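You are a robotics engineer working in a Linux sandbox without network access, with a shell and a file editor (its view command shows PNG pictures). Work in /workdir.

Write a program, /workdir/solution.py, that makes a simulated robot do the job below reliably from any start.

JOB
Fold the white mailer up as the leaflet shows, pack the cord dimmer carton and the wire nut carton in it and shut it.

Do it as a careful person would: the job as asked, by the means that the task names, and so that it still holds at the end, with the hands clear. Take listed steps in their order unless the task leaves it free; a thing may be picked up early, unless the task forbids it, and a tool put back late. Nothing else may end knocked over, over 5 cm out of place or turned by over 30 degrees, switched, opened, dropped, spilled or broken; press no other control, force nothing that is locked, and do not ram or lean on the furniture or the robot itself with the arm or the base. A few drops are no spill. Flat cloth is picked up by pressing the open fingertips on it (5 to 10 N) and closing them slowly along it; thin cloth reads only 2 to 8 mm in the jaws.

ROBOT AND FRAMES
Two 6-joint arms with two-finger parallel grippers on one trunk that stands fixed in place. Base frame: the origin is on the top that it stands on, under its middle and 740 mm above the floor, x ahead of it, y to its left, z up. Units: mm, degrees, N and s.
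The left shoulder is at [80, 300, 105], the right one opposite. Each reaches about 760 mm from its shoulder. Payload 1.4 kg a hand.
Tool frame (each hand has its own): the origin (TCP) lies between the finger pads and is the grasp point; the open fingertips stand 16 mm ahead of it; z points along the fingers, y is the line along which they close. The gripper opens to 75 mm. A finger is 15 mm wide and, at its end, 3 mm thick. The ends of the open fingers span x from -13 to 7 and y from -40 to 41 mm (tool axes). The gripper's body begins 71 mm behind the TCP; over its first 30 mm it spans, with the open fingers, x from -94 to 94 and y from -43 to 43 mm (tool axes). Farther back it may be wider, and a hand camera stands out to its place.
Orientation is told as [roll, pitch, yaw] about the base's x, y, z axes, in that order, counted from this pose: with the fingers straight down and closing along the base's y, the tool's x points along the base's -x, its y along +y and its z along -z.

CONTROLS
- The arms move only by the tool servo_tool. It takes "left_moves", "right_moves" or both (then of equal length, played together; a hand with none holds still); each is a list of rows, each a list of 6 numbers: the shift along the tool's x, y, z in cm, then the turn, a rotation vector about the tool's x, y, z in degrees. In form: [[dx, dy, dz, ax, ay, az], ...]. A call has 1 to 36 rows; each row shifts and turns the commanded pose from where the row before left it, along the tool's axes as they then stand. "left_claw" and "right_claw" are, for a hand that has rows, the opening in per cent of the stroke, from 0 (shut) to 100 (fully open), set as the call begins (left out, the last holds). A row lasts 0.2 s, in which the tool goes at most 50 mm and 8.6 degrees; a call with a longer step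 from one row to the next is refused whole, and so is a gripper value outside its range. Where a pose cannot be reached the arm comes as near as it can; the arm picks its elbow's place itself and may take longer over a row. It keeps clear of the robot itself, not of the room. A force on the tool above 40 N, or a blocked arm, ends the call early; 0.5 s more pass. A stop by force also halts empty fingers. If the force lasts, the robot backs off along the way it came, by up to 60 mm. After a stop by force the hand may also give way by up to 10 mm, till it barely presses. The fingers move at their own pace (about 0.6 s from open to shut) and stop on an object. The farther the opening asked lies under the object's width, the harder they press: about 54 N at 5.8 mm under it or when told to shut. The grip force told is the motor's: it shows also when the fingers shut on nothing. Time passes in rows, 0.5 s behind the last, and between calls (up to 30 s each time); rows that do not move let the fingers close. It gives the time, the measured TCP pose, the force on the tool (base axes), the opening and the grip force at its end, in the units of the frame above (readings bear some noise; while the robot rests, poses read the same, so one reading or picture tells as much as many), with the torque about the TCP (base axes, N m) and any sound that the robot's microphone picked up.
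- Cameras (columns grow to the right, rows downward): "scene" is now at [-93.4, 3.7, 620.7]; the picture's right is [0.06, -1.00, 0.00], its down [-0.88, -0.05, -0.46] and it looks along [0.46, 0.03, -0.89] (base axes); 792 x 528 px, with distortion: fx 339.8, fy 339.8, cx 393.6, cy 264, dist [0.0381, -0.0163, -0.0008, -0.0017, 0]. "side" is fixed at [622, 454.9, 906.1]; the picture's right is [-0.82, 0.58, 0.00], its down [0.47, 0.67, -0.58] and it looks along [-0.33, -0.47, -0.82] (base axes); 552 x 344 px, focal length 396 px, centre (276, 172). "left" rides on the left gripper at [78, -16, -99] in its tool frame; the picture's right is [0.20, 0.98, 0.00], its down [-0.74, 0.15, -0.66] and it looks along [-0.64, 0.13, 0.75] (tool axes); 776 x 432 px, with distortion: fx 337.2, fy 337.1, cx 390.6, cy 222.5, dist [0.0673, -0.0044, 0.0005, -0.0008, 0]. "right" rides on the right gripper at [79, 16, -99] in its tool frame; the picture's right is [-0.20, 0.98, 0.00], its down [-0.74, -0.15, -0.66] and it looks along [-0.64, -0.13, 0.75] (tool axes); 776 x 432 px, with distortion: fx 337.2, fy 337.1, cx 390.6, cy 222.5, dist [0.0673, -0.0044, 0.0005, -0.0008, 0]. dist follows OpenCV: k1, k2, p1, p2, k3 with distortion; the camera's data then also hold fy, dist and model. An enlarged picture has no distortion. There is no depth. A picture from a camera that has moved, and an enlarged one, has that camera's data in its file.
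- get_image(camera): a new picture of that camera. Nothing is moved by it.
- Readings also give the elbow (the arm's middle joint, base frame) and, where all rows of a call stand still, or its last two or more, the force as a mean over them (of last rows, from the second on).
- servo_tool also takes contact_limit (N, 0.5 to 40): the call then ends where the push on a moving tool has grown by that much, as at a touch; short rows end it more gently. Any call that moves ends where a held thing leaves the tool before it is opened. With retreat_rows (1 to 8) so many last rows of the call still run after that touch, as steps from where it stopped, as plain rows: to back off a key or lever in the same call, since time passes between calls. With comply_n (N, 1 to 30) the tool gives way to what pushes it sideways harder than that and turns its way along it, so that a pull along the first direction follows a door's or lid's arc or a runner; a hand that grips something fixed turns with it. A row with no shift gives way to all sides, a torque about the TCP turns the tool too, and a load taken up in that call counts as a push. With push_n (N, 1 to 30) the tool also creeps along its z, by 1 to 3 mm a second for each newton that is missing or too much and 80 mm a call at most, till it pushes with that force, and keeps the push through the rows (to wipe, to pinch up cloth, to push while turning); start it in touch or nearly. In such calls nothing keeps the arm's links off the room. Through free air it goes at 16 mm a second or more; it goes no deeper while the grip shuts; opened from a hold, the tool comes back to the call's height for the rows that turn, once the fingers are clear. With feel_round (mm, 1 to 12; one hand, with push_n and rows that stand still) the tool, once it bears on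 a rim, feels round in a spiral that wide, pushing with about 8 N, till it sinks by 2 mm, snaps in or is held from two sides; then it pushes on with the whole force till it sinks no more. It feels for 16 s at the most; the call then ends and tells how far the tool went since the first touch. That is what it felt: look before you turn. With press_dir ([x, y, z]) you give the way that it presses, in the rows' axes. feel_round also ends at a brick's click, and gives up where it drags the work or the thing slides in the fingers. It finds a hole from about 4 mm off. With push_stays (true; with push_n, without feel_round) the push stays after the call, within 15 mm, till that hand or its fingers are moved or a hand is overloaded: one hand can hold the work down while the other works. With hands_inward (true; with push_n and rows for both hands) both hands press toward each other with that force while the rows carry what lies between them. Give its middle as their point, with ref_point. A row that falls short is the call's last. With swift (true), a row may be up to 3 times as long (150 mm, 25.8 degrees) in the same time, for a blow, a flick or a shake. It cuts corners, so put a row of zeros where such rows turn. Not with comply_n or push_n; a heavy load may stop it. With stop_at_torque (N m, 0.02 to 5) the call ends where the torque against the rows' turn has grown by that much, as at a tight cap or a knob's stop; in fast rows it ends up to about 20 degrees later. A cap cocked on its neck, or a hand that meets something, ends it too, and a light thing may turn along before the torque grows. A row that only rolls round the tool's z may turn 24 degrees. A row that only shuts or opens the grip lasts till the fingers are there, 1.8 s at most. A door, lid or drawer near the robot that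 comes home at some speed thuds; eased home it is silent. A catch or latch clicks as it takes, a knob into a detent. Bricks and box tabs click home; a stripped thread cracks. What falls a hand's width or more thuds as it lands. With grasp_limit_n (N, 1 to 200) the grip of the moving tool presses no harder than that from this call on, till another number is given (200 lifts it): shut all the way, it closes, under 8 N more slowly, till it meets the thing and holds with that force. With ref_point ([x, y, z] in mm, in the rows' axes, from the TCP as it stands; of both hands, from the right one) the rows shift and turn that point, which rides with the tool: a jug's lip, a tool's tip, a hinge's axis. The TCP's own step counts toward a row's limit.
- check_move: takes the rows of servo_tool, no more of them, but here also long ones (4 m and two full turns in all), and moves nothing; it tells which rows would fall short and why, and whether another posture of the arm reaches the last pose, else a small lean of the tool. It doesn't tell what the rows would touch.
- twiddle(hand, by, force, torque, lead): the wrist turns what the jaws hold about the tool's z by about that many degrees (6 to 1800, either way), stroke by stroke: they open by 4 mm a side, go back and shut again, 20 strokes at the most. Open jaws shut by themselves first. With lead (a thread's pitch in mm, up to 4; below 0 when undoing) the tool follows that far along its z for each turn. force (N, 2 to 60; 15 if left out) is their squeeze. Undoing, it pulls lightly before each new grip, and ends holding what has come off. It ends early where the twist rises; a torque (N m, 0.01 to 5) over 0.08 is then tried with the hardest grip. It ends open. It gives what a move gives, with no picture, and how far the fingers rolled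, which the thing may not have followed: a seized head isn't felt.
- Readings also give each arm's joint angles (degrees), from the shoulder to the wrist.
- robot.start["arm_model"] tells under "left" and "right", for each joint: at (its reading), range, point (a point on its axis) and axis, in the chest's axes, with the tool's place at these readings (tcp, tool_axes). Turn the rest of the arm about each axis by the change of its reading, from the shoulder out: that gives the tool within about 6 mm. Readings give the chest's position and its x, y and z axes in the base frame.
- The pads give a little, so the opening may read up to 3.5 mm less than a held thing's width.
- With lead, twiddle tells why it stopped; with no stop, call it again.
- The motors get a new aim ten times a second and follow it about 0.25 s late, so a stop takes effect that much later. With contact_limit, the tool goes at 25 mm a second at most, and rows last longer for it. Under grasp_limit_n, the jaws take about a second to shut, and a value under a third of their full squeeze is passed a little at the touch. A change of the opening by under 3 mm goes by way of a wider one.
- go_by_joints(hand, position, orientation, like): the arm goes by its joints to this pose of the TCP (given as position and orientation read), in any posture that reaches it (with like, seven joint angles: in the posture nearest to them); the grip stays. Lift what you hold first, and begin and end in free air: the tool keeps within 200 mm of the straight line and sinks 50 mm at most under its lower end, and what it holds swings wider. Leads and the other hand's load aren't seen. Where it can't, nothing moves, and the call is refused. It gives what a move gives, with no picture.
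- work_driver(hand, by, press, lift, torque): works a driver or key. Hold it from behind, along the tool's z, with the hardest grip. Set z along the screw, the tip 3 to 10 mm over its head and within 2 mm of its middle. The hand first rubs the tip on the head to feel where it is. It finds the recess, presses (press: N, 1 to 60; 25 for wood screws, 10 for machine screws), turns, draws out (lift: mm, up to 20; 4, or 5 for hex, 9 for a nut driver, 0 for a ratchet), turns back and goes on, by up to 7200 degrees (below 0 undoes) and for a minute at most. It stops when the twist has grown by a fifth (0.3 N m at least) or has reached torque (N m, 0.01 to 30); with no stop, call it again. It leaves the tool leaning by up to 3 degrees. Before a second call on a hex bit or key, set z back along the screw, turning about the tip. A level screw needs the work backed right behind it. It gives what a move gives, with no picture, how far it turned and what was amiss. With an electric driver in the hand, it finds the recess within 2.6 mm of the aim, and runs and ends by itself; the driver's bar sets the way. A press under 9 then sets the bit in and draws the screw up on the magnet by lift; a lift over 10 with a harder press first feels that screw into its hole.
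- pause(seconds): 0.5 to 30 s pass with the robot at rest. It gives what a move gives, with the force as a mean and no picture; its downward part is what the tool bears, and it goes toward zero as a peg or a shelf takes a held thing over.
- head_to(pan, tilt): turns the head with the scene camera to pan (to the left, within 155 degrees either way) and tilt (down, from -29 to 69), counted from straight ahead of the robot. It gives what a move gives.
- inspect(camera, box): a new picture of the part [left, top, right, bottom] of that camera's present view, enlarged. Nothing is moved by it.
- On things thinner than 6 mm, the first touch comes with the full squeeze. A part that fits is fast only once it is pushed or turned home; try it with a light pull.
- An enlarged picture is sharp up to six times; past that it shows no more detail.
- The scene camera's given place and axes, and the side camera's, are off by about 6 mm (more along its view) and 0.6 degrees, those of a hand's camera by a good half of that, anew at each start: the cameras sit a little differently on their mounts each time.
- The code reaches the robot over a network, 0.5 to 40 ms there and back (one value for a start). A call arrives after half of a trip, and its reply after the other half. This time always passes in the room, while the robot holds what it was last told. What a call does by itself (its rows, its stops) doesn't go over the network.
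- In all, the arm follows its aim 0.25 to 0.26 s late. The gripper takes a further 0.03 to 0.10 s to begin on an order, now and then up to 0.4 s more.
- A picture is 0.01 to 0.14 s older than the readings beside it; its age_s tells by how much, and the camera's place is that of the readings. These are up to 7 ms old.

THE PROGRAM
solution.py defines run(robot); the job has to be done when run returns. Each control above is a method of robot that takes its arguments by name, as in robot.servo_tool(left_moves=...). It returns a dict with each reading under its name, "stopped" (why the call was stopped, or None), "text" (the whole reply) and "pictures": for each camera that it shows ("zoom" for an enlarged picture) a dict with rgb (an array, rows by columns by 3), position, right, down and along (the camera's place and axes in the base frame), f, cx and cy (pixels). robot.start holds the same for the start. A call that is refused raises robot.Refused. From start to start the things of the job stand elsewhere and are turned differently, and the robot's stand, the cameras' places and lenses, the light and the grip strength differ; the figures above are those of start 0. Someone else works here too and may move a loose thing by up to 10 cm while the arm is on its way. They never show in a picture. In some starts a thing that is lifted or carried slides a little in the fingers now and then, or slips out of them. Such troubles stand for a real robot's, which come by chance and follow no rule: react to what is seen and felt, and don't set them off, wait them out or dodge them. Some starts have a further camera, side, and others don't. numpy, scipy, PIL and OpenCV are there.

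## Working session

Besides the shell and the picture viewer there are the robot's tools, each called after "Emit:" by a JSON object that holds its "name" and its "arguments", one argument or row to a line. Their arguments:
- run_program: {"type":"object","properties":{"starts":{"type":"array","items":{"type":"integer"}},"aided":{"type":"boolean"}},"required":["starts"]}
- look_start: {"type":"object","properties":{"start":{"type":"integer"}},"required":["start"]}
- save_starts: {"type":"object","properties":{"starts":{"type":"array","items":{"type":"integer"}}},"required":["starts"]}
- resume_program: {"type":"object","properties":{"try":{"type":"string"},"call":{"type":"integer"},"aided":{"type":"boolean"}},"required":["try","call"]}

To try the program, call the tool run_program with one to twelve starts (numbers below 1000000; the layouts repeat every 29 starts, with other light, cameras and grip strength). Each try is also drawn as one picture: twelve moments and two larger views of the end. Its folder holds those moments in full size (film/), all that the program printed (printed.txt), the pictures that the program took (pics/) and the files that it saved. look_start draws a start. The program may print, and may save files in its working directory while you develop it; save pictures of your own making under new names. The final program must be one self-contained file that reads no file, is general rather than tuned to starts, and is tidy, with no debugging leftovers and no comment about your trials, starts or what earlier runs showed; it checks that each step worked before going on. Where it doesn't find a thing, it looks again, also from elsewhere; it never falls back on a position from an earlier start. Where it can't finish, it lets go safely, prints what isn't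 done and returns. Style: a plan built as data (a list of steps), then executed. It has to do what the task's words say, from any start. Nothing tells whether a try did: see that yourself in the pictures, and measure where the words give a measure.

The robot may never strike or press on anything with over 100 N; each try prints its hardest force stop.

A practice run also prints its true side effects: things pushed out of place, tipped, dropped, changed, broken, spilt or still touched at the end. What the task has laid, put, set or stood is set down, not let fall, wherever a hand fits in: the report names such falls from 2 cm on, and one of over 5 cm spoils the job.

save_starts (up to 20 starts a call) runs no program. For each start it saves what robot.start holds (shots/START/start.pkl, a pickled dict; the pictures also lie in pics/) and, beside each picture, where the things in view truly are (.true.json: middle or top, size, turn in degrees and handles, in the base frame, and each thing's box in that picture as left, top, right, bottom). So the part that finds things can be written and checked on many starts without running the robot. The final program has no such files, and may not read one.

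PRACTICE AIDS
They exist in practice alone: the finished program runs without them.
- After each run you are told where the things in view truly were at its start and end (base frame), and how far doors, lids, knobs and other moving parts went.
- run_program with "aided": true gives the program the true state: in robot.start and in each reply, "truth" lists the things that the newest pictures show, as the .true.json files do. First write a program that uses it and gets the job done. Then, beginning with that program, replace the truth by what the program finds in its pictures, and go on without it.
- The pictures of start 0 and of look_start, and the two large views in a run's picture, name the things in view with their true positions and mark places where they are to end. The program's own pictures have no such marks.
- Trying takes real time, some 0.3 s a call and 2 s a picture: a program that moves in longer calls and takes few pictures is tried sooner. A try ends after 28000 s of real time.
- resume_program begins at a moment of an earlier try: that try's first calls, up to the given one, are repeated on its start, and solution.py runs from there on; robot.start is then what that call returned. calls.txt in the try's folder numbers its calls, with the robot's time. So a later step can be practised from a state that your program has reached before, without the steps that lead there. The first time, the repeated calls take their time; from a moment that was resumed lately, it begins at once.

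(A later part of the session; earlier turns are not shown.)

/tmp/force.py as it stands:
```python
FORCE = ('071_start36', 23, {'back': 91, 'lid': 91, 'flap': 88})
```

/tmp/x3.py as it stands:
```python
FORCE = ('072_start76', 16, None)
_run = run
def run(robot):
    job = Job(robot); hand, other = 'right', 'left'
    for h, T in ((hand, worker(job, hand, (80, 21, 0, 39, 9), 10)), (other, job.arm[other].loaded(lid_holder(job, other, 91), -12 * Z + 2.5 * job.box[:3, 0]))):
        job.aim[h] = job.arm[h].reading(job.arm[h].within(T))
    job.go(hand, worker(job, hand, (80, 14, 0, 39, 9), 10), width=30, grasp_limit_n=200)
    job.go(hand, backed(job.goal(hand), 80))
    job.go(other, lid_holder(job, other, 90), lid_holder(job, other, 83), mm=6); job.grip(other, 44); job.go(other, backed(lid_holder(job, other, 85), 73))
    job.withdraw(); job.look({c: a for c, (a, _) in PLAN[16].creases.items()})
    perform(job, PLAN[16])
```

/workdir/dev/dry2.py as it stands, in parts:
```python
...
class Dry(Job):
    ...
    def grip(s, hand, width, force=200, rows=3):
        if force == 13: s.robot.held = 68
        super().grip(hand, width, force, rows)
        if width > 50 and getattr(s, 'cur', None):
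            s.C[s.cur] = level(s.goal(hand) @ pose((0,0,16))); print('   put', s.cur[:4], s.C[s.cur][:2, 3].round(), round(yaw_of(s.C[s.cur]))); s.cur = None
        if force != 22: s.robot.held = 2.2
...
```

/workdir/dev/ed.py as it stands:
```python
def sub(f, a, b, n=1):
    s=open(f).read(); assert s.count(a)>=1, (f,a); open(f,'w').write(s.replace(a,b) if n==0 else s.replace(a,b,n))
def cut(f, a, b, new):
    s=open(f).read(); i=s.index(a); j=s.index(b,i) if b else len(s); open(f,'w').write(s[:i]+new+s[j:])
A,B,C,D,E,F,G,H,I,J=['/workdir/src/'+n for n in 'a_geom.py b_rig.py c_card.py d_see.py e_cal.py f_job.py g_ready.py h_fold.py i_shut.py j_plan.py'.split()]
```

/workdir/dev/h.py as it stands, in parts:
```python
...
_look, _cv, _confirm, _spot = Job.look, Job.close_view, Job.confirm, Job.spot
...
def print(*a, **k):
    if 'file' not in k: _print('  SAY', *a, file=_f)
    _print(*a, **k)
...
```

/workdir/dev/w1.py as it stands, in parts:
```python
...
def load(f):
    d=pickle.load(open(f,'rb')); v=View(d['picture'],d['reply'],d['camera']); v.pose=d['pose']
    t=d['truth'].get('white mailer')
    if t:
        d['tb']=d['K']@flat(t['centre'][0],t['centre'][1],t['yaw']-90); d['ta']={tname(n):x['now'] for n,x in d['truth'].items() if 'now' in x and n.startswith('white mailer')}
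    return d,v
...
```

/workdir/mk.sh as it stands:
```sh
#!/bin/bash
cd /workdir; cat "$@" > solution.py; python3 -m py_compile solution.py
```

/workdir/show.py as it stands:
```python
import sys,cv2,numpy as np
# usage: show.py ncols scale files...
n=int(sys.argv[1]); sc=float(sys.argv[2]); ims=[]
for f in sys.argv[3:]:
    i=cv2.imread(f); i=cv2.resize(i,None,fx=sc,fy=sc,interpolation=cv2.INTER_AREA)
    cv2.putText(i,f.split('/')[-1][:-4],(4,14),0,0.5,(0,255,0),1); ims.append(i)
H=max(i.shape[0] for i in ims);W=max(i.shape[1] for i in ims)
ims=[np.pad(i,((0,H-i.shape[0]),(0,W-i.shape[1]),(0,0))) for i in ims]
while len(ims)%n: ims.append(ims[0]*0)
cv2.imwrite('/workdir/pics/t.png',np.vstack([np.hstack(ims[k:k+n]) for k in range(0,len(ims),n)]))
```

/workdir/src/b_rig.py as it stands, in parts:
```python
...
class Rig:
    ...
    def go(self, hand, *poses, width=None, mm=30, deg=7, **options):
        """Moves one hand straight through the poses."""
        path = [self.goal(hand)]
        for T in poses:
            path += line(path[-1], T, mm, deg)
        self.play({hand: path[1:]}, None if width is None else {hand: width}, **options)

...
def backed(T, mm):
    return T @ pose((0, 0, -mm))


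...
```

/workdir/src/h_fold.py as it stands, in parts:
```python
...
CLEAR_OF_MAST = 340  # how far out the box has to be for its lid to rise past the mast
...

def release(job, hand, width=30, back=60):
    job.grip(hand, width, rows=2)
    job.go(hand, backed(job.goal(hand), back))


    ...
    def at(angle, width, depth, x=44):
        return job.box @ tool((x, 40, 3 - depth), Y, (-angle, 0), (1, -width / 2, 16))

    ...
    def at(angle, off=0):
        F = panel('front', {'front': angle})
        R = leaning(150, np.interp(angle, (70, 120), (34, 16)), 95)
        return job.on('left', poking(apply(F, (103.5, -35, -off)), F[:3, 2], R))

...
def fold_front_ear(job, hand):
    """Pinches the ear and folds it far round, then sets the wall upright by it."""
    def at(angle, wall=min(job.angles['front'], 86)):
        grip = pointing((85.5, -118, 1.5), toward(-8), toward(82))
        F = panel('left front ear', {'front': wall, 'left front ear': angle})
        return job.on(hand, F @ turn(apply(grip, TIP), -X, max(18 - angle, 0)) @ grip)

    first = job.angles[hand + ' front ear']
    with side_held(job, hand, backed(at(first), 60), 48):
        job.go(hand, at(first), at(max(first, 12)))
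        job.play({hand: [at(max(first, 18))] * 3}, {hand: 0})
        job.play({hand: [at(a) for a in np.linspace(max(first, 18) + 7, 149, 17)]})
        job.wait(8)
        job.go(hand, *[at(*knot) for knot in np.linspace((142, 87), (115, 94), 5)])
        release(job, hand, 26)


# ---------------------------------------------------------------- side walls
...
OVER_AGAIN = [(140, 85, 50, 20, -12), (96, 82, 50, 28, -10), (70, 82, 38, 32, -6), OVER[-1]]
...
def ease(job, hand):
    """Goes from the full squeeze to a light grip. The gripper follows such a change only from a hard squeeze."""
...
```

```bash
cd /workdir; cat > /tmp/e.py <<'E'
exec(open('/workdir/dev/ed.py').read())
sub(H, "(115, 94), 5)])\n        release(job, hand, 26)\n", "(115, 94), 5)])\n        job.grip(hand, 26, rows=2)\n        job.go(hand, backed(at(112, 88), 60))\n")
sub(H, "def release(job, hand, width=30, back=60):", "def release(job, hand, width, back):")
E
python3 /tmp/e.py; timeout 500 python3 dev/dry2.py all 6 2>&1 | grep -A1 "margin\|FAIL\|layout"; ./mk.sh src/*.py dev/h.py /tmp/x3.py
```

```text
layout 6 [203. 211.] -25 [array([197., 614.]), array([231., -83.])]
  survey the table                                 4 s  (cpu 0.1)
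--
   margin 1.4 room 1 left 7 19 [ 29.  28.  71.  87.  55. -59.] raise_walls 92
   margin 1.1 room 1 left 13 14 [ 28.  32.  64.  87.  57. -62.] raise_walls 97
  raise the front wall and the back wall          58 s  (cpu 0.3)
   margin 1.9 room 2 left 8 9 [ 23.  40.  62.  86.  53. -64.] slide_box 112
  turn the box round                              24 s  (cpu 0.3)
--
   margin 38.4 room -6 left 4 12 [  9. -34. 137.  47.  75. -18.] raise_side 237
  roll the left side wall in                      40 s  (cpu 0.3)
   margin 38.4 room -6 right 4 12 [  9. -34. 137.  47.  75. -18.] raise_side 237
  roll the right side wall in                     40 s  (cpu 0.3)
--
   margin 37.1 room -16 left 13 23 [-11. -30. 138.  51.  70.  11.] wall_held 48
  shut the lid                                    64 s  (cpu 0.7)
```

Emit:
{"name": "resume_program", "arguments": {
  "try": "072_start76",
  "call": 278,
  "aided": true
}}

```text
start 76: the program ran to its end; ended at 576 s after 34 calls; force stops 0; side effects: none; picture: runs/075_start76/film.png
truly, at the start (base frame, mm): white mailer middle [217.0, 197.0, 2.0], turned 103.0 degrees; cord dimmer carton middle [206.0, 557.0, 9.0], turned 18.0 degrees; white mailer inside top [213.0, 196.0, 3.0], turned 103.0 degrees; wire nut carton middle [123.0, -123.0, 9.0], turned 1.0 degrees; white mailer right front ear middle [272.0, 320.0, 2.0], turned to -0.0 degrees (shut 90.0, open 0.0); white mailer front wall middle [297.0, 216.0, 2.0], turned to 0.0 degrees (shut 90.0, open 0.0); white mailer left front ear middle [320.0, 111.0, 2.0], turned to -0.0 degrees (shut 90.0, open 0.0); white mailer right outer wall middle [190.0, 314.0, 2.0], turned to -0.0 degrees (shut 90.0, open 0.0); white mailer right wall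 top middle [182.0, 348.0, 2.0], turned to -0.0 degrees (shut 90.0, open 0.0); white mailer right inner wall middle [174.0, 381.0, 2.0], turned to -0.0 degrees (shut 90.0, open 0.0); white mailer left outer wall middle [244.0, 80.0, 2.0], turned to -0.0 degrees (shut 90.0, open 0.0); white mailer right back ear middle [113.0, 284.0, 2.0], turned to 0.0 degrees (shut 90.0, open 0.0); white mailer back wall middle [136.0, 178.0, 2.0], turned to -0.0 degrees (shut 90.0, open 0.0); white mailer left wall top middle [252.0, 46.0, 2.0], turned to -0.0 degrees (shut 90.0, open 0.0); white mailer left inner wall middle [259.0, 13.0, 2.0], turned to -0.0 degrees (shut 90.0, open 0.0); white mailer left back ear middle [161.0, 74.0, 2.0], turned to 0.0 degrees (shut 90.0, open 0.0)
truly, at the end (base frame, mm): white mailer middle [292.0, 0.0, 2.0], turned -92.0 degrees; cord dimmer carton middle [206.0, 557.0, 9.0], turned 18.0 degrees; white mailer inside top [296.0, 0.0, 3.0], turned -92.0 degrees; wire nut carton middle [191.0, -288.0, 9.0], turned -120.0 degrees; white mailer right lid wing middle [349.0, -102.0, 114.0], turned to 0.8 degrees (shut 90.0, open 0.0); white mailer left lid wing middle [356.0, 98.0, 114.0], turned to -0.1 degrees (shut 90.0, open 0.0); white mailer right wall top middle [289.0, -85.0, 64.0], turned to 91.7 degrees (shut 90.0, open 0.0); white mailer left wall top middle [294.0, 85.0, 65.0], turned to 88.9 degrees (shut 90.0, open 0.0); white mailer right outer wall middle [289.0, -89.0, 33.0], turned to 89.5 degrees (shut 90.0, open 0.0); white mailer right front ear middle [257.0, -84.0, 34.0], turned to 89.4 degrees (shut 90.0, open 0.0); white mailer right inner wall middle [289.0, -82.0, 34.0], turned to 87.7 degrees (shut 90.0, open 0.0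); white mailer left outer wall middle [294.0, 88.0, 33.0], turned to 89.5 degrees (shut 90.0, open 0.0); white mailer left front ear middle [263.0, 86.0, 34.0], turned to 89.4 degrees (shut 90.0, open 0.0); white mailer right back ear middle [320.0, -86.0, 33.0], turned to 89.4 degrees (shut 90.0, open 0.0); white mailer left inner wall middle [294.0, 81.0, 34.0], turned to 90.4 degrees (shut 90.0, open 0.0); white mailer left back ear middle [325.0, 84.0, 33.0], turned to 89.4 degrees (shut 90.0, open 0.0)
truly, parts that move: white mailer right front ear turns from 90 (shut) to 0 (open) degrees: -0 at the start, -0 to 89.7 on the way, 89.4 at the end; white mailer front wall turns from 90 (shut) to 0 (open) degrees: 0 at the start, 0 to 84.8 on the way, 84.8 at the end; white mailer left front ear turns from 90 (shut) to 0 (open) degrees: -0 at the start, -0 to 89.4 on the way, 89.4 at the end; white mailer right outer wall turns from 90 (shut) to 0 (open) degrees: -0 at the start, -0 to 90.2 on the way, 89.5 at the end; white mailer right wall top turns from 90 (shut) to 0 (open) degrees: -0 at the start, -0 to 91.7 on the way, 91.7 at the end; white mailer right inner wall turns from 90 (shut) to 0 (open) degrees: -0 at the start, -0 to 111.7 on the way, 87.7 at the end; white mailer left outer wall turns from 90 (shut) to 0 (open) degrees: -0 at the start, -0 to 89.6 on the way, 89.5 at the end; white mailer right back ear turns from 90 (shut) to 0 (open) degrees: 0 at the start, 0 to 89.4 on the way, 89.4 at the end
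```

```bash
cd /workdir; cut -c1-190 runs/075_start76/log.txt
```

```text
 524.2 job.go(hand, worker(job, hand, (80, 14 r [-10  82  16] lag[-1 -3  2] F1 w29.7 M(289 2 2 -182 t0) riin=95 riou=89 rito=75 rifrea=89 leto=90 lein=89 leou=90 ba=90 fr=84
 525.3 job.go(hand, backed(job.goal(hand), 80 r [41 86 76] lag[0 1 0] F1 w29.7 M(287 1 2 -182 t0) riin=59 riou=64 rito=52
 527.6 job.go(other, lid_holder(job, other, 9 l [-64 -66 106] lag[1 0 1] F3 w2.3 M(290 -1 5 -182 t3) riin=62 riou=57 rito=55
 529.1 job.go(other, lid_holder(job, other, 9 l [-63 -66 106] lag[1 0 1] F1 w44.2 M(292 -1 2 -182 t0) riou=55
 530.2 job.go(other, lid_holder(job, other, 9 l [ -60 -135  130] lag[ 3  0 -1] F2 w44.2 M(292 -1 2 -182 t0) 
 531.4 self.go(hand, T, width=max(self.width( l [ -58 -136  130] lag[ 2 -1 -1] F1 w52.1 M(292 -1 2 -182 t0) 
 532.9 self.go(hand, next((way for way in way l [ -59 -136  190] lag[ 1 -1  0] F1 w52.1 M(292 -1 2 -182 t0) 
 534.1 self.go(hand, T, width=max(self.width( r [42 85 76] lag[1 0 0] F1 w37.6 M(292 0 2 -182 t0) 
 535.7 self.go(hand, next((way for way in way r [ 86  86 131] lag[0 0 0] F2 w37.6 M(292 0 2 -182 t0) riin=57 riou=51 rito=50
 538.5 self.park()                            l [  24 -304  150] lag[ 2 -1  0] F0 w52.1 r [  4 296 151] lag[0 0 1] F2 w37.6 M(292 0 2 -182 t0) 
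  LOOK cpu2.9 box(286.3 -3.6 178.2) err(1.1 0.7 -0.4) riin=49/57 riou=56/51 rito=54/50
STEP 16 roll the right side wall in t=538.5
 544.4 job.reach({other: near, hand: first},  l [ -55 -132  130] lag[ 2 -2  0] F1 w50.2 r [ 13 158  66] lag[1 1 0] F1 w49.5 M(292 0 2 -182 t0) riin=57 riou=51 rito=50 rifrea=88 leto=90 lein=
 546.5 job.go_both({other: hold, hand: first  l [-54 -66 107] lag[2 0 1] F1 w50.2 r [ 13 158  66] lag[1 2 0] F0 w49.5 M(292 0 2 -182 t0) 
 547.8 pinch(job, other, 'lid')               l [-55 -67 107] lag[ 1 -1  0] F0 w2.3 M(292 0 2 -182 t0) 
 549.5 job.go(other, upright, job.arm[other]. l [-53 -69 102] lag[-3 19 33] F18 w2.3 M(292 0 2 -182 t1) 
 552.4 job.go(hand, *[worker(job, hand, knot, r [ 3 73 61] lag[ 3  3 -1] F2 w49.8 M(292 0 3 -182 t1) riin=60 riou=81 rito=53
 553.1 job.go(other, job.arm[other].loaded(li l [-46 -68 104] lag[-9 11 23] F11 w2.3 M(292 0 2 -182 t0) ba=91
 554.8 job.go(hand, *[worker(job, hand, knot, r [-9 66 23] lag[0 0 1] F1 w49.8 M(292 0 2 -182 t0) riin=80 riou=86 rito=62
 555.7 job.go(hand, worker(job, hand, (59, 20 r [-10  75  21] lag[-1  0  1] F2 w31.7 M(292 0 2 -182 t0) riin=90 rito=68
 556.9 job.go(hand, astride(21), width=0)     r [-9 84 21] lag[ 0 -1  0] F1 w8.2 M(292 0 2 -182 t0) riin=112 riou=90
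 558.5 job.grip(hand, 0, 8)                   r [-9 84 21] lag[ 0 -1  0] F1 w9.2 M(291 0 2 -182 t0) 
   TEXT heard: click
 559.8 job.go(hand, astride(10), mm=3)        r [-11  85  17] lag[-2  0  7] F16 w9.2 M(292 0 2 -182 t0) riin=100 rito=80
 561.0 job.go(hand, astride(14), width=30, gr r [-10  86  15] lag[-1  1  1] F1 w30.4 M(292 0 2 -182 t0) 
 562.1 job.go(hand, backed(job.goal(hand), 80 r [42 86 76] lag[1 1 0] F1 w30.4 M(292 0 2 -182 t0) 
 565.5 job.go(hand, on_top(100), width=0)     r [ -1  84 101] lag[-1  1  1] F1 w0.0 M(291 0 2 -182 t0) 
 567.0 job.go(hand, on_top(69), on_top(66), j r [ 2 84 65] lag[-19   5  16] F23 w0.0 M(291 0 2 -182 t0) riin=89 rito=91
 569.3 job.go(other, lid_holder(job, other, 9 l [-61 -67 106] lag[ 3 -1  0] F3 w2.3 M(292 0 2 -182 t0) li=-3 ba=86
 570.6 job.grip(other, 44)                    l [-62 -67 105] lag[ 2 -1  0] F1 w44.2 M(292 0 2 -182 t0) 
 571.7 job.go(other, backed(lid_holder(job, o l [ -62 -136  132] lag[ 1 -1  1] F1 w44.2 M(292 0 2 -182 t0) 
 572.8 job.go(hand, on_top(66), on_top(100))  r [ -1  86 101] lag[-1  2  1] F1 w0.0 M(292 0 2 -182 t0) 
 575.6 job.park()                             l [  29 -304  149] lag[ 3 -1 -1] F1 w44.2 r [  6 297 151] lag[0 0 1] F1 w0.0 M(292 0 2 -182 t0) 
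  LOOK cpu2.1 box(286.1 -3.5 178.3) err(1.3 0.7 -0.3) leto=92/89 lein=87/90 lebaea=87/89
```

```bash
cd /workdir
./mk.sh src/*.py dev/h.py /tmp/force.py; sed -n '427,431p' runs/071_start36/calls.txt; awk '/^STEP 23/,0' runs/071_start36/log.txt | cut -c1-170 | head -24
```

```text
427 795.1 s servo_tool
428 796.5 s servo_tool
429 799.3 s servo_tool
430 799.4 s inspect
431 801.5 s inspect
STEP 23 shut the lid t=759.1
 763.6 job.reach({other: at(111, 95), hand: a l [ -65 -134  220] lag[-1  1  0] F1 w50.2 r [ -2 112  96] lag[-2  2  0] F1 w0.0 M(283 -3 2 -180 t0) lein=92 leto=88 riin=88 
 765.5 job.go(other, at(86, 70), at(86, 66))  r [-1 87 69] lag[0 3 2] F1 w0.0 M(283 -3 2 -180 t0) 
 766.5 job.go(other, job.arm[other].loaded(at r [ -4 120  40] lag[-1  2  2] F1 w0.0 M(283 -3 2 -180 t0) 
 768.2 job.go('left', behind, touch)          l [-55 -35 210] lag[-1  0  3] F3 w50.0 M(283 -3 2 -180 t0) 
 769.4 if job.steer({'left': [T for A, B in z l [-42 -35 204] lag[-2  0  3] F2 w50.0 M(283 -3 2 -180 t0) li=11 fl=45
 770.5 if job.steer({'left': [T for A, B in z l [-26 -35 192] lag[-3  1  3] F1 w50.0 M(283 -3 2 -180 t0) li=15 fl=57
 771.6 if job.steer({'left': [T for A, B in z l [-16 -36 181] lag[-4  0  3] F3 w50.0 M(283 -3 2 -180 t0) ba=89 fl=63
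 772.8 if job.steer({'left': [T for A, B in z l [ -4 -36 167] lag[-3 -1  3] F3 w50.0 M(283 -3 2 -180 t0) ba=91 li=19 fl=74
 773.9 if job.steer({'left': [T for A, B in z l [  6 -36 151] lag[ 0 -2  2] F4 w50.0 M(283 -3 2 -180 t0) li=28 fl=81
 775.1 if job.steer({'left': [T for A, B in z l [ 10 -36 136] lag[ 3 -4  3] F5 w50.2 M(283 -3 2 -180 t0) li=34 fl=89
   MOVED cord dimmer carton [279.0, -6.0, 12.0] [291.0, -10.0, 12.0] 87.0 0
   MOVED wire nut carton [281.0, -3.0, 30.0] [294.0, -8.0, 30.0] 87.0 0
 776.2 if job.steer({'left': [T for A, B in z l [ 11 -35 117] lag[ 3 -3  1] F3 w50.2 M(297 -7 2 -184 t0) li=47 fl=82
 777.0 if job.steer({'left': [T for A, B in z l [ 12 -35 113] lag[ 3 -3  2] F3 w50.2 M(298 -7 2 -184 t0) 
 778.7 job.go('left', *[lead @ on_flap(lid, f l [ 21 -35  81] lag[ 0 -3  2] F3 w50.2 M(305 -10 2 -186 t0) li=72 fl=58
 779.6 job.go('left', on_lid(72, 12, 50), on_ l [ 24 -35  75] lag[-3  0  2] F2 w50.2 M(305 -10 2 -186 t0) li=79 fl=46
 780.6 job.go('left', on_lid(90, -5), width=6 l [ 28 -35  72] lag[-7  0  4] F6 w62.1 M(306 -10 2 -186 t0) li=85 fl=34
 781.3 job.go('left', job.arm['left'].loaded( l [ 28 -34  70] lag[-8 -3  6] F12 w62.1 M(306 -10 2 -186 t0) fl=21
 791.8 job.wait(10)                           M(306 -10 2 -186 t0) 
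 794.0 job.go('left', on_lid(90, -5), raised( l [ 30 -35  92] lag[-5  0 -1] F2 w62.1 M(305 -10 2 -186 t0) li=72 fl=34
 795.1 job.go('left', raised(on_lid(90, 10),  l [ 34 -35 120] lag[0 0 0] F1 w62.1 M(304 -9 2 -185 t0) li=57 fl=37
 796.5 job.go(other, at(86, 66), at(111, 95)) r [ -1 110  95] lag[-1  0 -1] F1 w0.0 M(304 -3 2 -185 t0) 
 799.3 job.park()                             l [   7 -304  149] lag[ 2 -1 -1] F1 w62.1 r [  0 296 152] lag[-2 -1  2] F0 w0.0 M(305 -3 2 -185 t0) 
```

Emit:
{"name": "resume_program", "arguments": {
  "try": "071_start36",
  "call": 429,
  "aided": true
}}

```text
start 36: the program ran to its end; ended at 883 s after 45 calls; force stops 0; side effects: none; picture: runs/076_start36/film.png
truly, at the start (base frame, mm): white mailer middle [182.0, 76.0, 2.0], turned 110.0 degrees; cord dimmer carton middle [128.0, 428.0, 9.0], turned 136.0 degrees; white mailer inside top [178.0, 75.0, 3.0], turned 110.0 degrees; wire nut carton middle [297.0, -189.0, 9.0], turned -60.0 degrees; yellow t-shirt middle [0.0, 628.0, 35.0], its own corners (two of the hem, then the upper outer ends) [[27.0, 586.0, 1.0], [-10.0, 626.0, 1.0], [27.0, 741.0, 1.0], [36.0, 658.0, 1.0]], the middle of its top edge [21.0, 660.0, 58.0], 16% lying open; white mailer left inner wall middle [246.0, -101.0, 2.0], turned to -0.0 degrees (shut 90.0, open 0.0); white mailer left wall top middle [234.0, -69.0, 2.0], turned to -0.0 degrees (shut 90.0, open 0.0); white mailer right inner wall middle [119.0, 254.0, 2.0], turned to -0.0 degrees (shut 90.0, open 0.0); white link lead middle [52.0, 875.0, 3.0]; blue link lead middle [-48.0, 850.0, 2.0]; white mailer left outer wall middle [223.0, -37.0, 2.0], turned to -0.0 degrees (shut 90.0, open 0.0); white mailer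 left front ear middle [295.0, 3.0, 2.0], turned to -0.0 degrees (shut 90.0, open 0.0); white mailer right wall top middle [130.0, 222.0, 2.0], turned to -0.0 degrees (shut 90.0, open 0.0); white mailer left back ear middle [142.0, -52.0, 2.0], turned to 0.0 degrees (shut 90.0, open 0.0); white mailer right outer wall middle [142.0, 189.0, 2.0], turned to -0.0 degrees (shut 90.0, open 0.0); white mailer right front ear middle [223.0, 205.0, 2.0], turned to -0.0 degrees (shut 90.0, open 0.0)
truly, at the end (base frame, mm): white mailer middle [307.0, -3.0, 2.0], turned -96.0 degrees; cord dimmer carton middle [301.0, -7.0, 12.0], turned 84.0 degrees; white mailer inside top [311.0, -4.0, 3.0], turned -96.0 degrees; wire nut carton middle [303.0, -5.0, 30.0], turned 84.0 degrees; white mailer right wall top middle [298.0, -88.0, 64.0], turned to 94.8 degrees (shut 90.0, open 0.0); white mailer left wall top middle [317.0, 81.0, 65.0], turned to 86.4 degrees (shut 90.0, open 0.0); white mailer right outer wall middle [297.0, -91.0, 33.0], turned to 89.5 degrees (shut 90.0, open 0.0); white mailer right front ear middle [267.0, -84.0, 33.0], turned to 89.4 degrees (shut 90.0, open 0.0); white mailer left front ear middle [286.0, 85.0, 33.0], turned to 89.4 degrees (shut 90.0, open 0.0); white mailer right back ear middle [329.0, -91.0, 33.0], turned to 89.4 degrees (shut 90.0, open 0.0); white mailer right inner wall middle [298.0, -84.0, 33.0], turned to 84.5 degrees (shut 90.0, open 0.0); white mailer right lid wing middle [307.0, -80.0, 39.0], turned to 90.5 degrees (shut 90.0, open 0.0); white mailer left outer wall middle [317.0, 85.0, 33.0], turned to 89.5 degrees (shut 90.0, open 0.0); white mailer left inner wall middle [317.0, 78.0, 34.0], turned to 92.9 degrees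 (shut 90.0, open 0.0); white mailer left lid wing middle [324.0, 72.0, 39.0], turned to 90.4 degrees (shut 90.0, open 0.0); white mailer left back ear middle [348.0, 78.0, 33.0], turned to 89.4 degrees (shut 90.0, open 0.0)
truly, parts that move: white mailer left inner wall turns from 90 (shut) to 0 (open) degrees: -0 at the start, -0 to 112.8 on the way, 92.9 at the end; white mailer left wall top turns from 90 (shut) to 0 (open) degrees: -0 at the start, -0.7 to 95 on the way, 86.4 at the end; white mailer right inner wall turns from 90 (shut) to 0 (open) degrees: -0 at the start, -0 to 112.2 on the way, 84.5 at the end; white mailer left outer wall turns from 90 (shut) to 0 (open) degrees: -0 at the start, -4.7 to 90.5 on the way, 89.5 at the end; white mailer left front ear turns from 90 (shut) to 0 (open) degrees: -0 at the start, -47.1 to 149.2 on the way, 89.4 at the end; white mailer right wall top turns from 90 (shut) to 0 (open) degrees: -0 at the start, -0.6 to 96.8 on the way, 94.8 at the end; white mailer left back ear turns from 90 (shut) to 0 (open) degrees: 0 at the start, -0.5 to 149.2 on the way, 89.4 at the end; white mailer right outer wall turns from 90 (shut) to 0 (open) degrees: -0 at the start, -3.3 to 90.4 on the way, 89.5 at the end
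The mailer is folded, packed and shut.
```

```bash
cd /workdir; cut -c1-190 runs/076_start36/log.txt
```

```text
  LOOK cpu2.3 box(294.8 -4.2 175.1) err(0.1 0.0 0.4) 
  LOOK cpu2.0 box(294.7 -4.2 175.1) err(0.2 0.1 0.4) 
STEP 23 shut the lid t=799.3
 808.2 job.reach({other: at(111, 95), hand: a l [  55 -105   92] lag[-3  1  1] F1 w0.0 r [  0 112  94] lag[ 0  2 -2] F1 w0.0 M(305 -3 2 -185 t0) rito=91 riwi=90 leto=87 riou=90 lewi=91 rifre
 809.9 job.steer({other: line(job.goal(other) r [ 0 85 70] lag[ 1  2 -2] F1 w0.0 M(305 -3 2 -185 t0) li=53
 810.6 job.steer({other: line(job.goal(other) r [ 0 83 69] lag[ 2  2 -2] F1 w0.0 M(305 -3 2 -185 t0) 
 811.8 job.go(other, raised(job.goal(other),  r [-1 86 62] lag[  0 -31  25] F22 w0.0 M(304 -3 2 -185 t0) rito=95 riin=84
 817.9 job.go('left', at(*now, 14), *[at(*kno l [-126  -62  152] lag[ 3 -2  0] F4 w0.0 M(305 -3 4 -185 t2) li=-42 fl=33 ba=85 fr=86
 826.4 job.wait(8)                            M(307 -3 3 -186 t1) 
 828.6 job.go('left', *[at(*knot) for knot in l [  14 -106  156] lag[-2 -1  3] F1 w0.0 M(307 -3 2 -186 t0) li=-5
 829.9 job.go(other, at(84, 66), at(111, 95)) r [  1 111  94] lag[ 1  1 -2] F1 w0.0 M(307 -3 2 -186 t0) 
 834.4 job.park()                             l [  50 -301  151] lag[-1  0  1] F1 w0.0 r [  0 297 147] lag[ 0  0 -3] F1 w0.0 M(307 -3 2 -186 t0) 
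  LOOK cpu1.6 box(296.8 -4.5 173.8) err(0.1 0.4 0.1) rito=92/95 riin=88/84 li=-1/-5 fl=22/33
 839.1 job.reach({other: at(111, 95), hand: a l [-104 -136  225] lag[-3 -1  4] F1 w50.0 r [  1 114  93] lag[ 1  4 -3] F1 w0.0 M(307 -3 2 -186 t0) 
 839.9 ANCHOR                                 r [ -1 111  96] lag[-1  1  0] F2 w0.0 M(307 -3 2 -186 t0) 
 840.6 ANCHOR                                 l [-100 -135  221] lag[ 0  0 -1] F2 w50.0 M(307 -3 2 -186 t0) 
 842.5 job.steer({other: line(job.goal(other) r [-1 83 72] lag[-1  0  0] F1 w0.0 M(307 -3 2 -186 t0) 
 843.6 job.go(other, raised(job.goal(other),  r [ 0 85 63] lag[  1 -32  26] F23 w0.0 M(307 -3 2 -186 t0) 
 845.1 job.go('left', behind, touch)          l [-88 -36 216] lag[-2 -1  2] F2 w50.0 M(307 -3 2 -186 t0) 
 846.3 if job.steer({'left': [T for A, B in z l [-70 -35 209] lag[0 0 0] F1 w50.0 M(307 -3 2 -186 t0) fl=40
 847.4 if job.steer({'left': [T for A, B in z l [-53 -36 203] lag[-2 -1 -1] F2 w50.0 M(307 -3 2 -186 t0) li=8 fl=43
 848.6 if job.steer({'left': [T for A, B in z l [-36 -33 199] lag[-2  1  1] F2 w50.0 M(307 -3 2 -186 t0) li=15
 849.7 if job.steer({'left': [T for A, B in z l [-22 -35 189] lag[-3  1  1] F2 w50.0 M(307 -3 2 -186 t0) li=22 fl=48
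 850.9 if job.steer({'left': [T for A, B in z l [-10 -36 177] lag[-2  0  1] F3 w50.0 M(307 -3 2 -186 t0) li=29 fl=50
 852.0 if job.steer({'left': [T for A, B in z l [ -1 -35 164] lag[-1 -1  2] F3 w50.0 M(307 -3 2 -186 t0) li=34 fl=61
 853.1 if job.steer({'left': [T for A, B in z l [  6 -36 147] lag[ 1 -2  3] F2 w50.0 M(307 -3 2 -186 t0) li=40 fl=71
 854.3 if job.steer({'left': [T for A, B in z l [ 12 -37 129] lag[ 5 -4  2] F3 w50.2 M(307 -3 2 -186 t0) li=48 fl=80
 855.4 if job.steer({'left': [T for A, B in z l [ 15 -36 111] lag[ 8 -5  0] F4 w50.2 M(307 -3 2 -186 t0) li=56 fl=90
 856.2 if job.steer({'left': [T for A, B in z l [ 13 -37 112] lag[10 -7 -1] F5 w50.2 M(307 -3 2 -186 t0) 
 856.9 if job.steer({'left': [T for A, B in z l [ 12 -37 112] lag[10 -8 -1] F5 w50.2 M(307 -3 2 -186 t0) fl=92
 857.6 if job.steer({'left': [T for A, B in z l [ 12 -36 113] lag[11 -9 -1] F4 w50.2 M(307 -3 2 -186 t0) li=54
 859.9 job.go('left', *[lead @ on_flap(lid, f l [ 19 -33  83] lag[ 5 -5  2] F5 w53.2 M(307 -4 2 -186 t0) li=70 fl=94
   TEXT stopped in row 1 (left hand): the held thing left the tool; the commanded pose is now the measured one
 862.8 job.go('left', on_lid(72, 12, 50), on_ l [ 23 -33  74] lag[-5  2  1] F3 w49.7 r [ 0 87 61] lag[  1 -31  24] F23 w0.0 M(308 -3 2 -186 t0) li=83 fl=91
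 863.7 job.go('left', on_lid(90, -5), width=6 l [ 28 -33  69] lag[-6  2  1] F2 w61.8 M(308 -3 2 -186 t0) li=93 fl=85
 864.5 job.go('left', job.arm['left'].loaded( l [ 29 -32  65] lag[-7 -2  2] F5 w61.8 M(308 -3 2 -186 t0) li=98 fl=81
 875.0 job.wait(10)                           M(308 -3 2 -186 t0) 
 877.1 job.go('left', on_lid(90, -5), raised( l [ 33 -36  92] lag[-2 -1 -1] F1 w61.8 M(308 -3 2 -186 t0) 
 878.3 job.go('left', raised(on_lid(90, 10),  l [ 34 -34 119] lag[0 1 0] F1 w61.8 M(308 -3 2 -186 t0) 
 879.6 job.go(other, at(84, 66), at(111, 95)) r [  1 113  90] lag[ 1  4 -6] F1 w0.0 M(307 -3 2 -186 t0) 
 882.6 job.park()                             l [  58 -301  147] lag[-1 -1 -3] F1 w61.8 r [ -6 298 152] lag[-1  1  2] F1 w0.0 M(307 -3 2 -186 t0) 
 883.4 ANCHOR                                 r [ -5 297 150] lag[0 0 0] F1 w0.0 M(307 -3 2 -186 t0) 
  LOOK cpu2.5 box(299.5 -4.4 173.5) err(-2.6 -0.0 -0.2) rito=92/95 riin=88/84
  SAY The mailer is folded, packed and shut.
```

```bash
cd /workdir; cat dev/sum.sh; cat > dev/fin.py <<'E'
import pickle,glob,sys
for d in sorted(sum([glob.glob('/workdir/runs/%s*'%r) for r in sys.argv[1:]],[])):
    fs=sorted(glob.glob(d+'/views/*_look.pkl'))
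    if not fs: continue
    t=pickle.load(open(fs[-1],'rb'))['truth']
    print(d[14:], ' '.join('%s=%.0f'%(''.join(w[:2] for w in n[13:].split()),v['now']) for n,v in sorted(t.items()) if 'now' in v and n.startswith('white mailer')))
E
python3 dev/fin.py 071 072 076
```

```text
#!/bin/bash
# dev/sum.sh RUN : short summary of each start
for d in /workdir/runs/$1_start*; do echo "== $(basename $d) $(grep -c STEP $d/log.txt) steps"; grep -E "SAY|EXC|MOVED|stopped in|out of reach|thud" $d/log.txt | cut -c1-170 | head -${2:-12}; done
071_start35 bawa=91 frwa=85 lebaea=90 lefrea=89 leinwa=90 leliwi=90 leouwa=90 lewato=89 li=91 ribaea=90 rifrea=89 riinwa=85 riliwi=91 riouwa=90 riwato=95 tufl=88
071_start36 bawa=84 frwa=85 lebaea=89 lefrea=89 leinwa=93 leliwi=91 leouwa=90 lewato=86 li=62 ribaea=89 rifrea=89 riinwa=88 riliwi=90 riouwa=90 riwato=91 tufl=36
071_start38 bawa=91 frwa=85 lebaea=90 lefrea=89 leinwa=92 leliwi=90 leouwa=90 lewato=88 li=91 ribaea=90 rifrea=89 riinwa=85 riliwi=90 riouwa=90 riwato=95 tufl=88
071_start41 bawa=91 frwa=85 lebaea=90 lefrea=89 leinwa=92 leliwi=90 leouwa=90 lewato=87 li=90 ribaea=90 rifrea=90 riinwa=87 riliwi=91 riouwa=90 riwato=92 tufl=89
071_start46 bawa=91 frwa=85 lebaea=90 lefrea=89 leinwa=91 leliwi=91 leouwa=90 lewato=88 li=91 ribaea=90 rifrea=89 riinwa=85 riliwi=90 riouwa=90 riwato=94 tufl=88
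071_start48 bawa=91 frwa=85 lebaea=90 lefrea=89 leinwa=90 leliwi=91 leouwa=90 lewato=89 li=91 ribaea=90 rifrea=89 riinwa=85 riliwi=91 riouwa=90 riwato=95 tufl=88
071_start49 bawa=91 frwa=84 lebaea=90 lefrea=89 leinwa=92 leliwi=91 leouwa=90 lewato=87 li=91 ribaea=90 rifrea=89 riinwa=88 riliwi=91 riouwa=90 riwato=91 tufl=88
071_start56 bawa=91 frwa=85 lebaea=90 lefrea=89 leinwa=91 leliwi=90 leouwa=90 lewato=89 li=91 ribaea=90 rifrea=89 riinwa=85 riliwi=90 riouwa=90 riwato=94 tufl=88
071_start57 bawa=91 frwa=85 lebaea=90 lefrea=89 leinwa=90 leliwi=91 leouwa=90 lewato=90 li=91 ribaea=90 rifrea=89 riinwa=85 riliwi=91 riouwa=90 riwato=94 tufl=88
072_start58 bawa=91 frwa=84 lebaea=90 lefrea=89 leinwa=92 leliwi=91 leouwa=90 lewato=87 li=91 ribaea=90 rifrea=89 riinwa=86 riliwi=90 riouwa=90 riwato=93 tufl=88
072_start60 bawa=91 frwa=85 lebaea=90 lefrea=89 leinwa=91 leliwi=90 leouwa=90 lewato=88 li=91 ribaea=90 rifrea=89 riinwa=85 riliwi=90 riouwa=90 riwato=94 tufl=88
072_start62 bawa=91 frwa=84 lebaea=90 lefrea=89 leinwa=90 leliwi=91 leouwa=90 lewato=90 li=91 ribaea=90 rifrea=89 riinwa=87 riliwi=91 riouwa=90 riwato=92 tufl=88
072_start63 bawa=91 frwa=84 lebaea=90 lefrea=89 leinwa=89 leliwi=90 leouwa=90 lewato=90 li=91 ribaea=90 rifrea=89 riinwa=86 riliwi=91 riouwa=90 riwato=93 tufl=88
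072_start66 bawa=91 frwa=85 lebaea=90 lefrea=89 leinwa=90 leliwi=91 leouwa=90 lewato=89 li=91 ribaea=90 rifrea=89 riinwa=85 riliwi=90 riouwa=90 riwato=94 tufl=88
072_start68 bawa=91 frwa=85 lebaea=90 lefrea=89 leinwa=90 leliwi=90 leouwa=90 lewato=89 li=91 ribaea=90 rifrea=89 riinwa=86 riliwi=90 riouwa=90 riwato=93 tufl=88
072_start69 bawa=91 frwa=84 lebaea=90 lefrea=89 leinwa=90 leliwi=90 leouwa=90 lewato=89 li=91 ribaea=90 rifrea=89 riinwa=86 riliwi=90 riouwa=90 riwato=93 tufl=88
072_start71 bawa=91 frwa=85 lebaea=90 lefrea=89 leinwa=91 leliwi=90 leouwa=90 lewato=88 li=91 ribaea=90 rifrea=89 riinwa=85 riliwi=90 riouwa=90 riwato=95 tufl=88
072_start72 bawa=79 frwa=88 lebaea=85 lefrea=84 leinwa=58 leliwi=-0 leouwa=39 lewato=41 li=1 ribaea=89 rifrea=88 riinwa=1 riliwi=1 riouwa=0 riwato=0 tufl=-1
072_start73 bawa=91 frwa=84 lebaea=90 lefrea=89 leinwa=91 leliwi=90 leouwa=90 lewato=89 li=91 ribaea=90 rifrea=89 riinwa=87 riliwi=92 riouwa=90 riwato=92 tufl=88
072_start74 bawa=23 frwa=70 lebaea=0 lefrea=-1 leinwa=0 leliwi=1 leouwa=0 lewato=0 li=-3 ribaea=0 rifrea=0 riinwa=-0 riliwi=0 riouwa=0 riwato=1 tufl=0
072_start76 bawa=84 frwa=91 lebaea=89 lefrea=90 leinwa=90 leliwi=1 leouwa=90 lewato=89 li=-1 ribaea=87 rifrea=88 riinwa=58 riliwi=1 riouwa=27 riwato=49 tufl=0
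076_start36 bawa=85 frwa=85 lebaea=89 lefrea=89 leinwa=93 leliwi=90 leouwa=90 lewato=86 li=98 ribaea=89 rifrea=89 riinwa=84 riliwi=90 riouwa=90 riwato=95 tufl=81
```

```bash
cd /workdir; for d in runs/07[12]_start* runs/069_start*; do grep -H "SAY" $d/log.txt | grep -v "folded, packed" | grep "carton" | cut -c6-200; done; awk '/^STEP 4/,/^STEP 5/' runs/072_start63/log.txt | cut -c1-170
```

```text
071_start35/log.txt:  SAY pack the cord dimmer carton: stopped in row 10 (left hand): the held thing left the tool; the commanded pose is now the measured one; trying again
071_start38/log.txt:  SAY pack the cord dimmer carton: stopped in row 11 (left hand): the held thing left the tool; the commanded pose is now the measured one; trying again
071_start46/log.txt:  SAY pack the cord dimmer carton: stopped in row 9 (left hand): the held thing left the tool; the commanded pose is now the measured one; trying again
071_start57/log.txt:  SAY make room by the wire nut carton: stopped in row 11 (right hand): the held thing left the tool; the commanded pose is now the measured one; trying again
072_start63/log.txt:  SAY make room by the wire nut carton: the wire nut carton is not in the fingers; trying again
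069_start31/log.txt:  SAY make room by the wire nut carton: there is no free place for the wire nut carton; trying again
069_start31/log.txt:  SAY make room by the wire nut carton: there is no free place for the wire nut carton; trying again
069_start31/log.txt:  SAY Stopped: there is no free place for the wire nut carton.
069_start36/log.txt:  SAY pack the cord dimmer carton: an arm fell short of its pose; trying again
069_start36/log.txt:  SAY pack the cord dimmer carton: an arm fell short of its pose; trying again
069_start41/log.txt:  SAY make room by the wire nut carton: there is no free place for the wire nut carton; trying again
069_start41/log.txt:  SAY make room by the wire nut carton: there is no free place for the wire nut carton; trying again
069_start41/log.txt:  SAY Stopped: there is no free place for the wire nut carton.
069_start49/log.txt:  SAY make room by the wire nut carton: there is no free place for the wire nut carton; trying again
069_start49/log.txt:  SAY make room by the wire nut carton: there is no free place for the wire nut carton; trying again
069_start49/log.txt:  SAY Stopped: there is no free place for the wire nut carton.
069_start54/log.txt:  SAY make room by the wire nut carton: there is no free place for the wire nut carton; trying again
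069_start54/log.txt:  SAY make room by the wire nut carton: there is no free place for the wire nut carton; trying again
069_start54/log.txt:  SAY Stopped: there is no free place for the wire nut carton.
STEP 4 make room by the wire nut carton t=60.9
  SPOT scene wire (array([ 288., -210.,    0.]), 105) (array([ 290., -207.,    9.]), 105.0)
  64.1 job.reach({hand: raised(place @ grip,  r [ 182 -185   60] lag[-1 -1  0] F2 w75.0 M(183 28 2 -22 t0) 
  SPOT right wire (array([ 286., -208.,    0.]), 105) (array([ 290., -207.,    9.]), 105.0)
   MOVED wire nut carton [284.0, -208.0, 9.0] [214.0, -274.0, 9.0] 105.0 0
  65.5 job.go(hand, raised(place @ grip, 35), r [ 177 -183    8] lag[-2  0  3] F1 w75.0 M(183 28 2 -22 t0) 
  70.1 job.grip(hand, 0, 22)                  r [ 176 -183    7] lag[-2  1  2] F1 w0.0 M(183 28 2 -22 t0) 
  71.3 self.go(hand, T, width=max(self.width( r [ 175 -183    8] lag[-1  0  1] F1 w26.0 M(183 28 2 -22 t0) 
  72.8 self.go(hand, next((way for way in way r [ 176 -184   75] lag[-1 -1 -2] F1 w26.0 M(183 28 2 -22 t0) 
  74.8 self.park()                            r [ 197 -275  151] lag[-1  0  1] F2 w26.0 M(183 28 2 -22 t0) 
  SAY make room by the wire nut carton: the wire nut carton is not in the fingers; trying again
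  LOOK cpu1.0 box(182.7 26.4 -21.9) err(0.0 -0.0 0.0) 
  SPOT scene wire (array([ 218., -276.,    0.]), 105) (array([ 214., -276.,    9.]), 105.0)
STEP 5 draw the blank between the hands t=74.8
```

```bash
cd /workdir; ./mk.sh src/*.py dev/h.py; ls shots/3/pics; python3 show.py 2 0.9 shots/3/pics/000_scene.png shots/3/pics/000_side.png shots/32/pics/000_scene.png shots/61/pics/000_scene.png 2>&1 | tail -1
```

```text
000_left.json
000_left.png
000_left.true.json
000_right.json
000_right.png
000_right.true.json
000_scene.json
000_scene.png
000_scene.true.json
000_side.json
000_side.png
000_side.true.json
```

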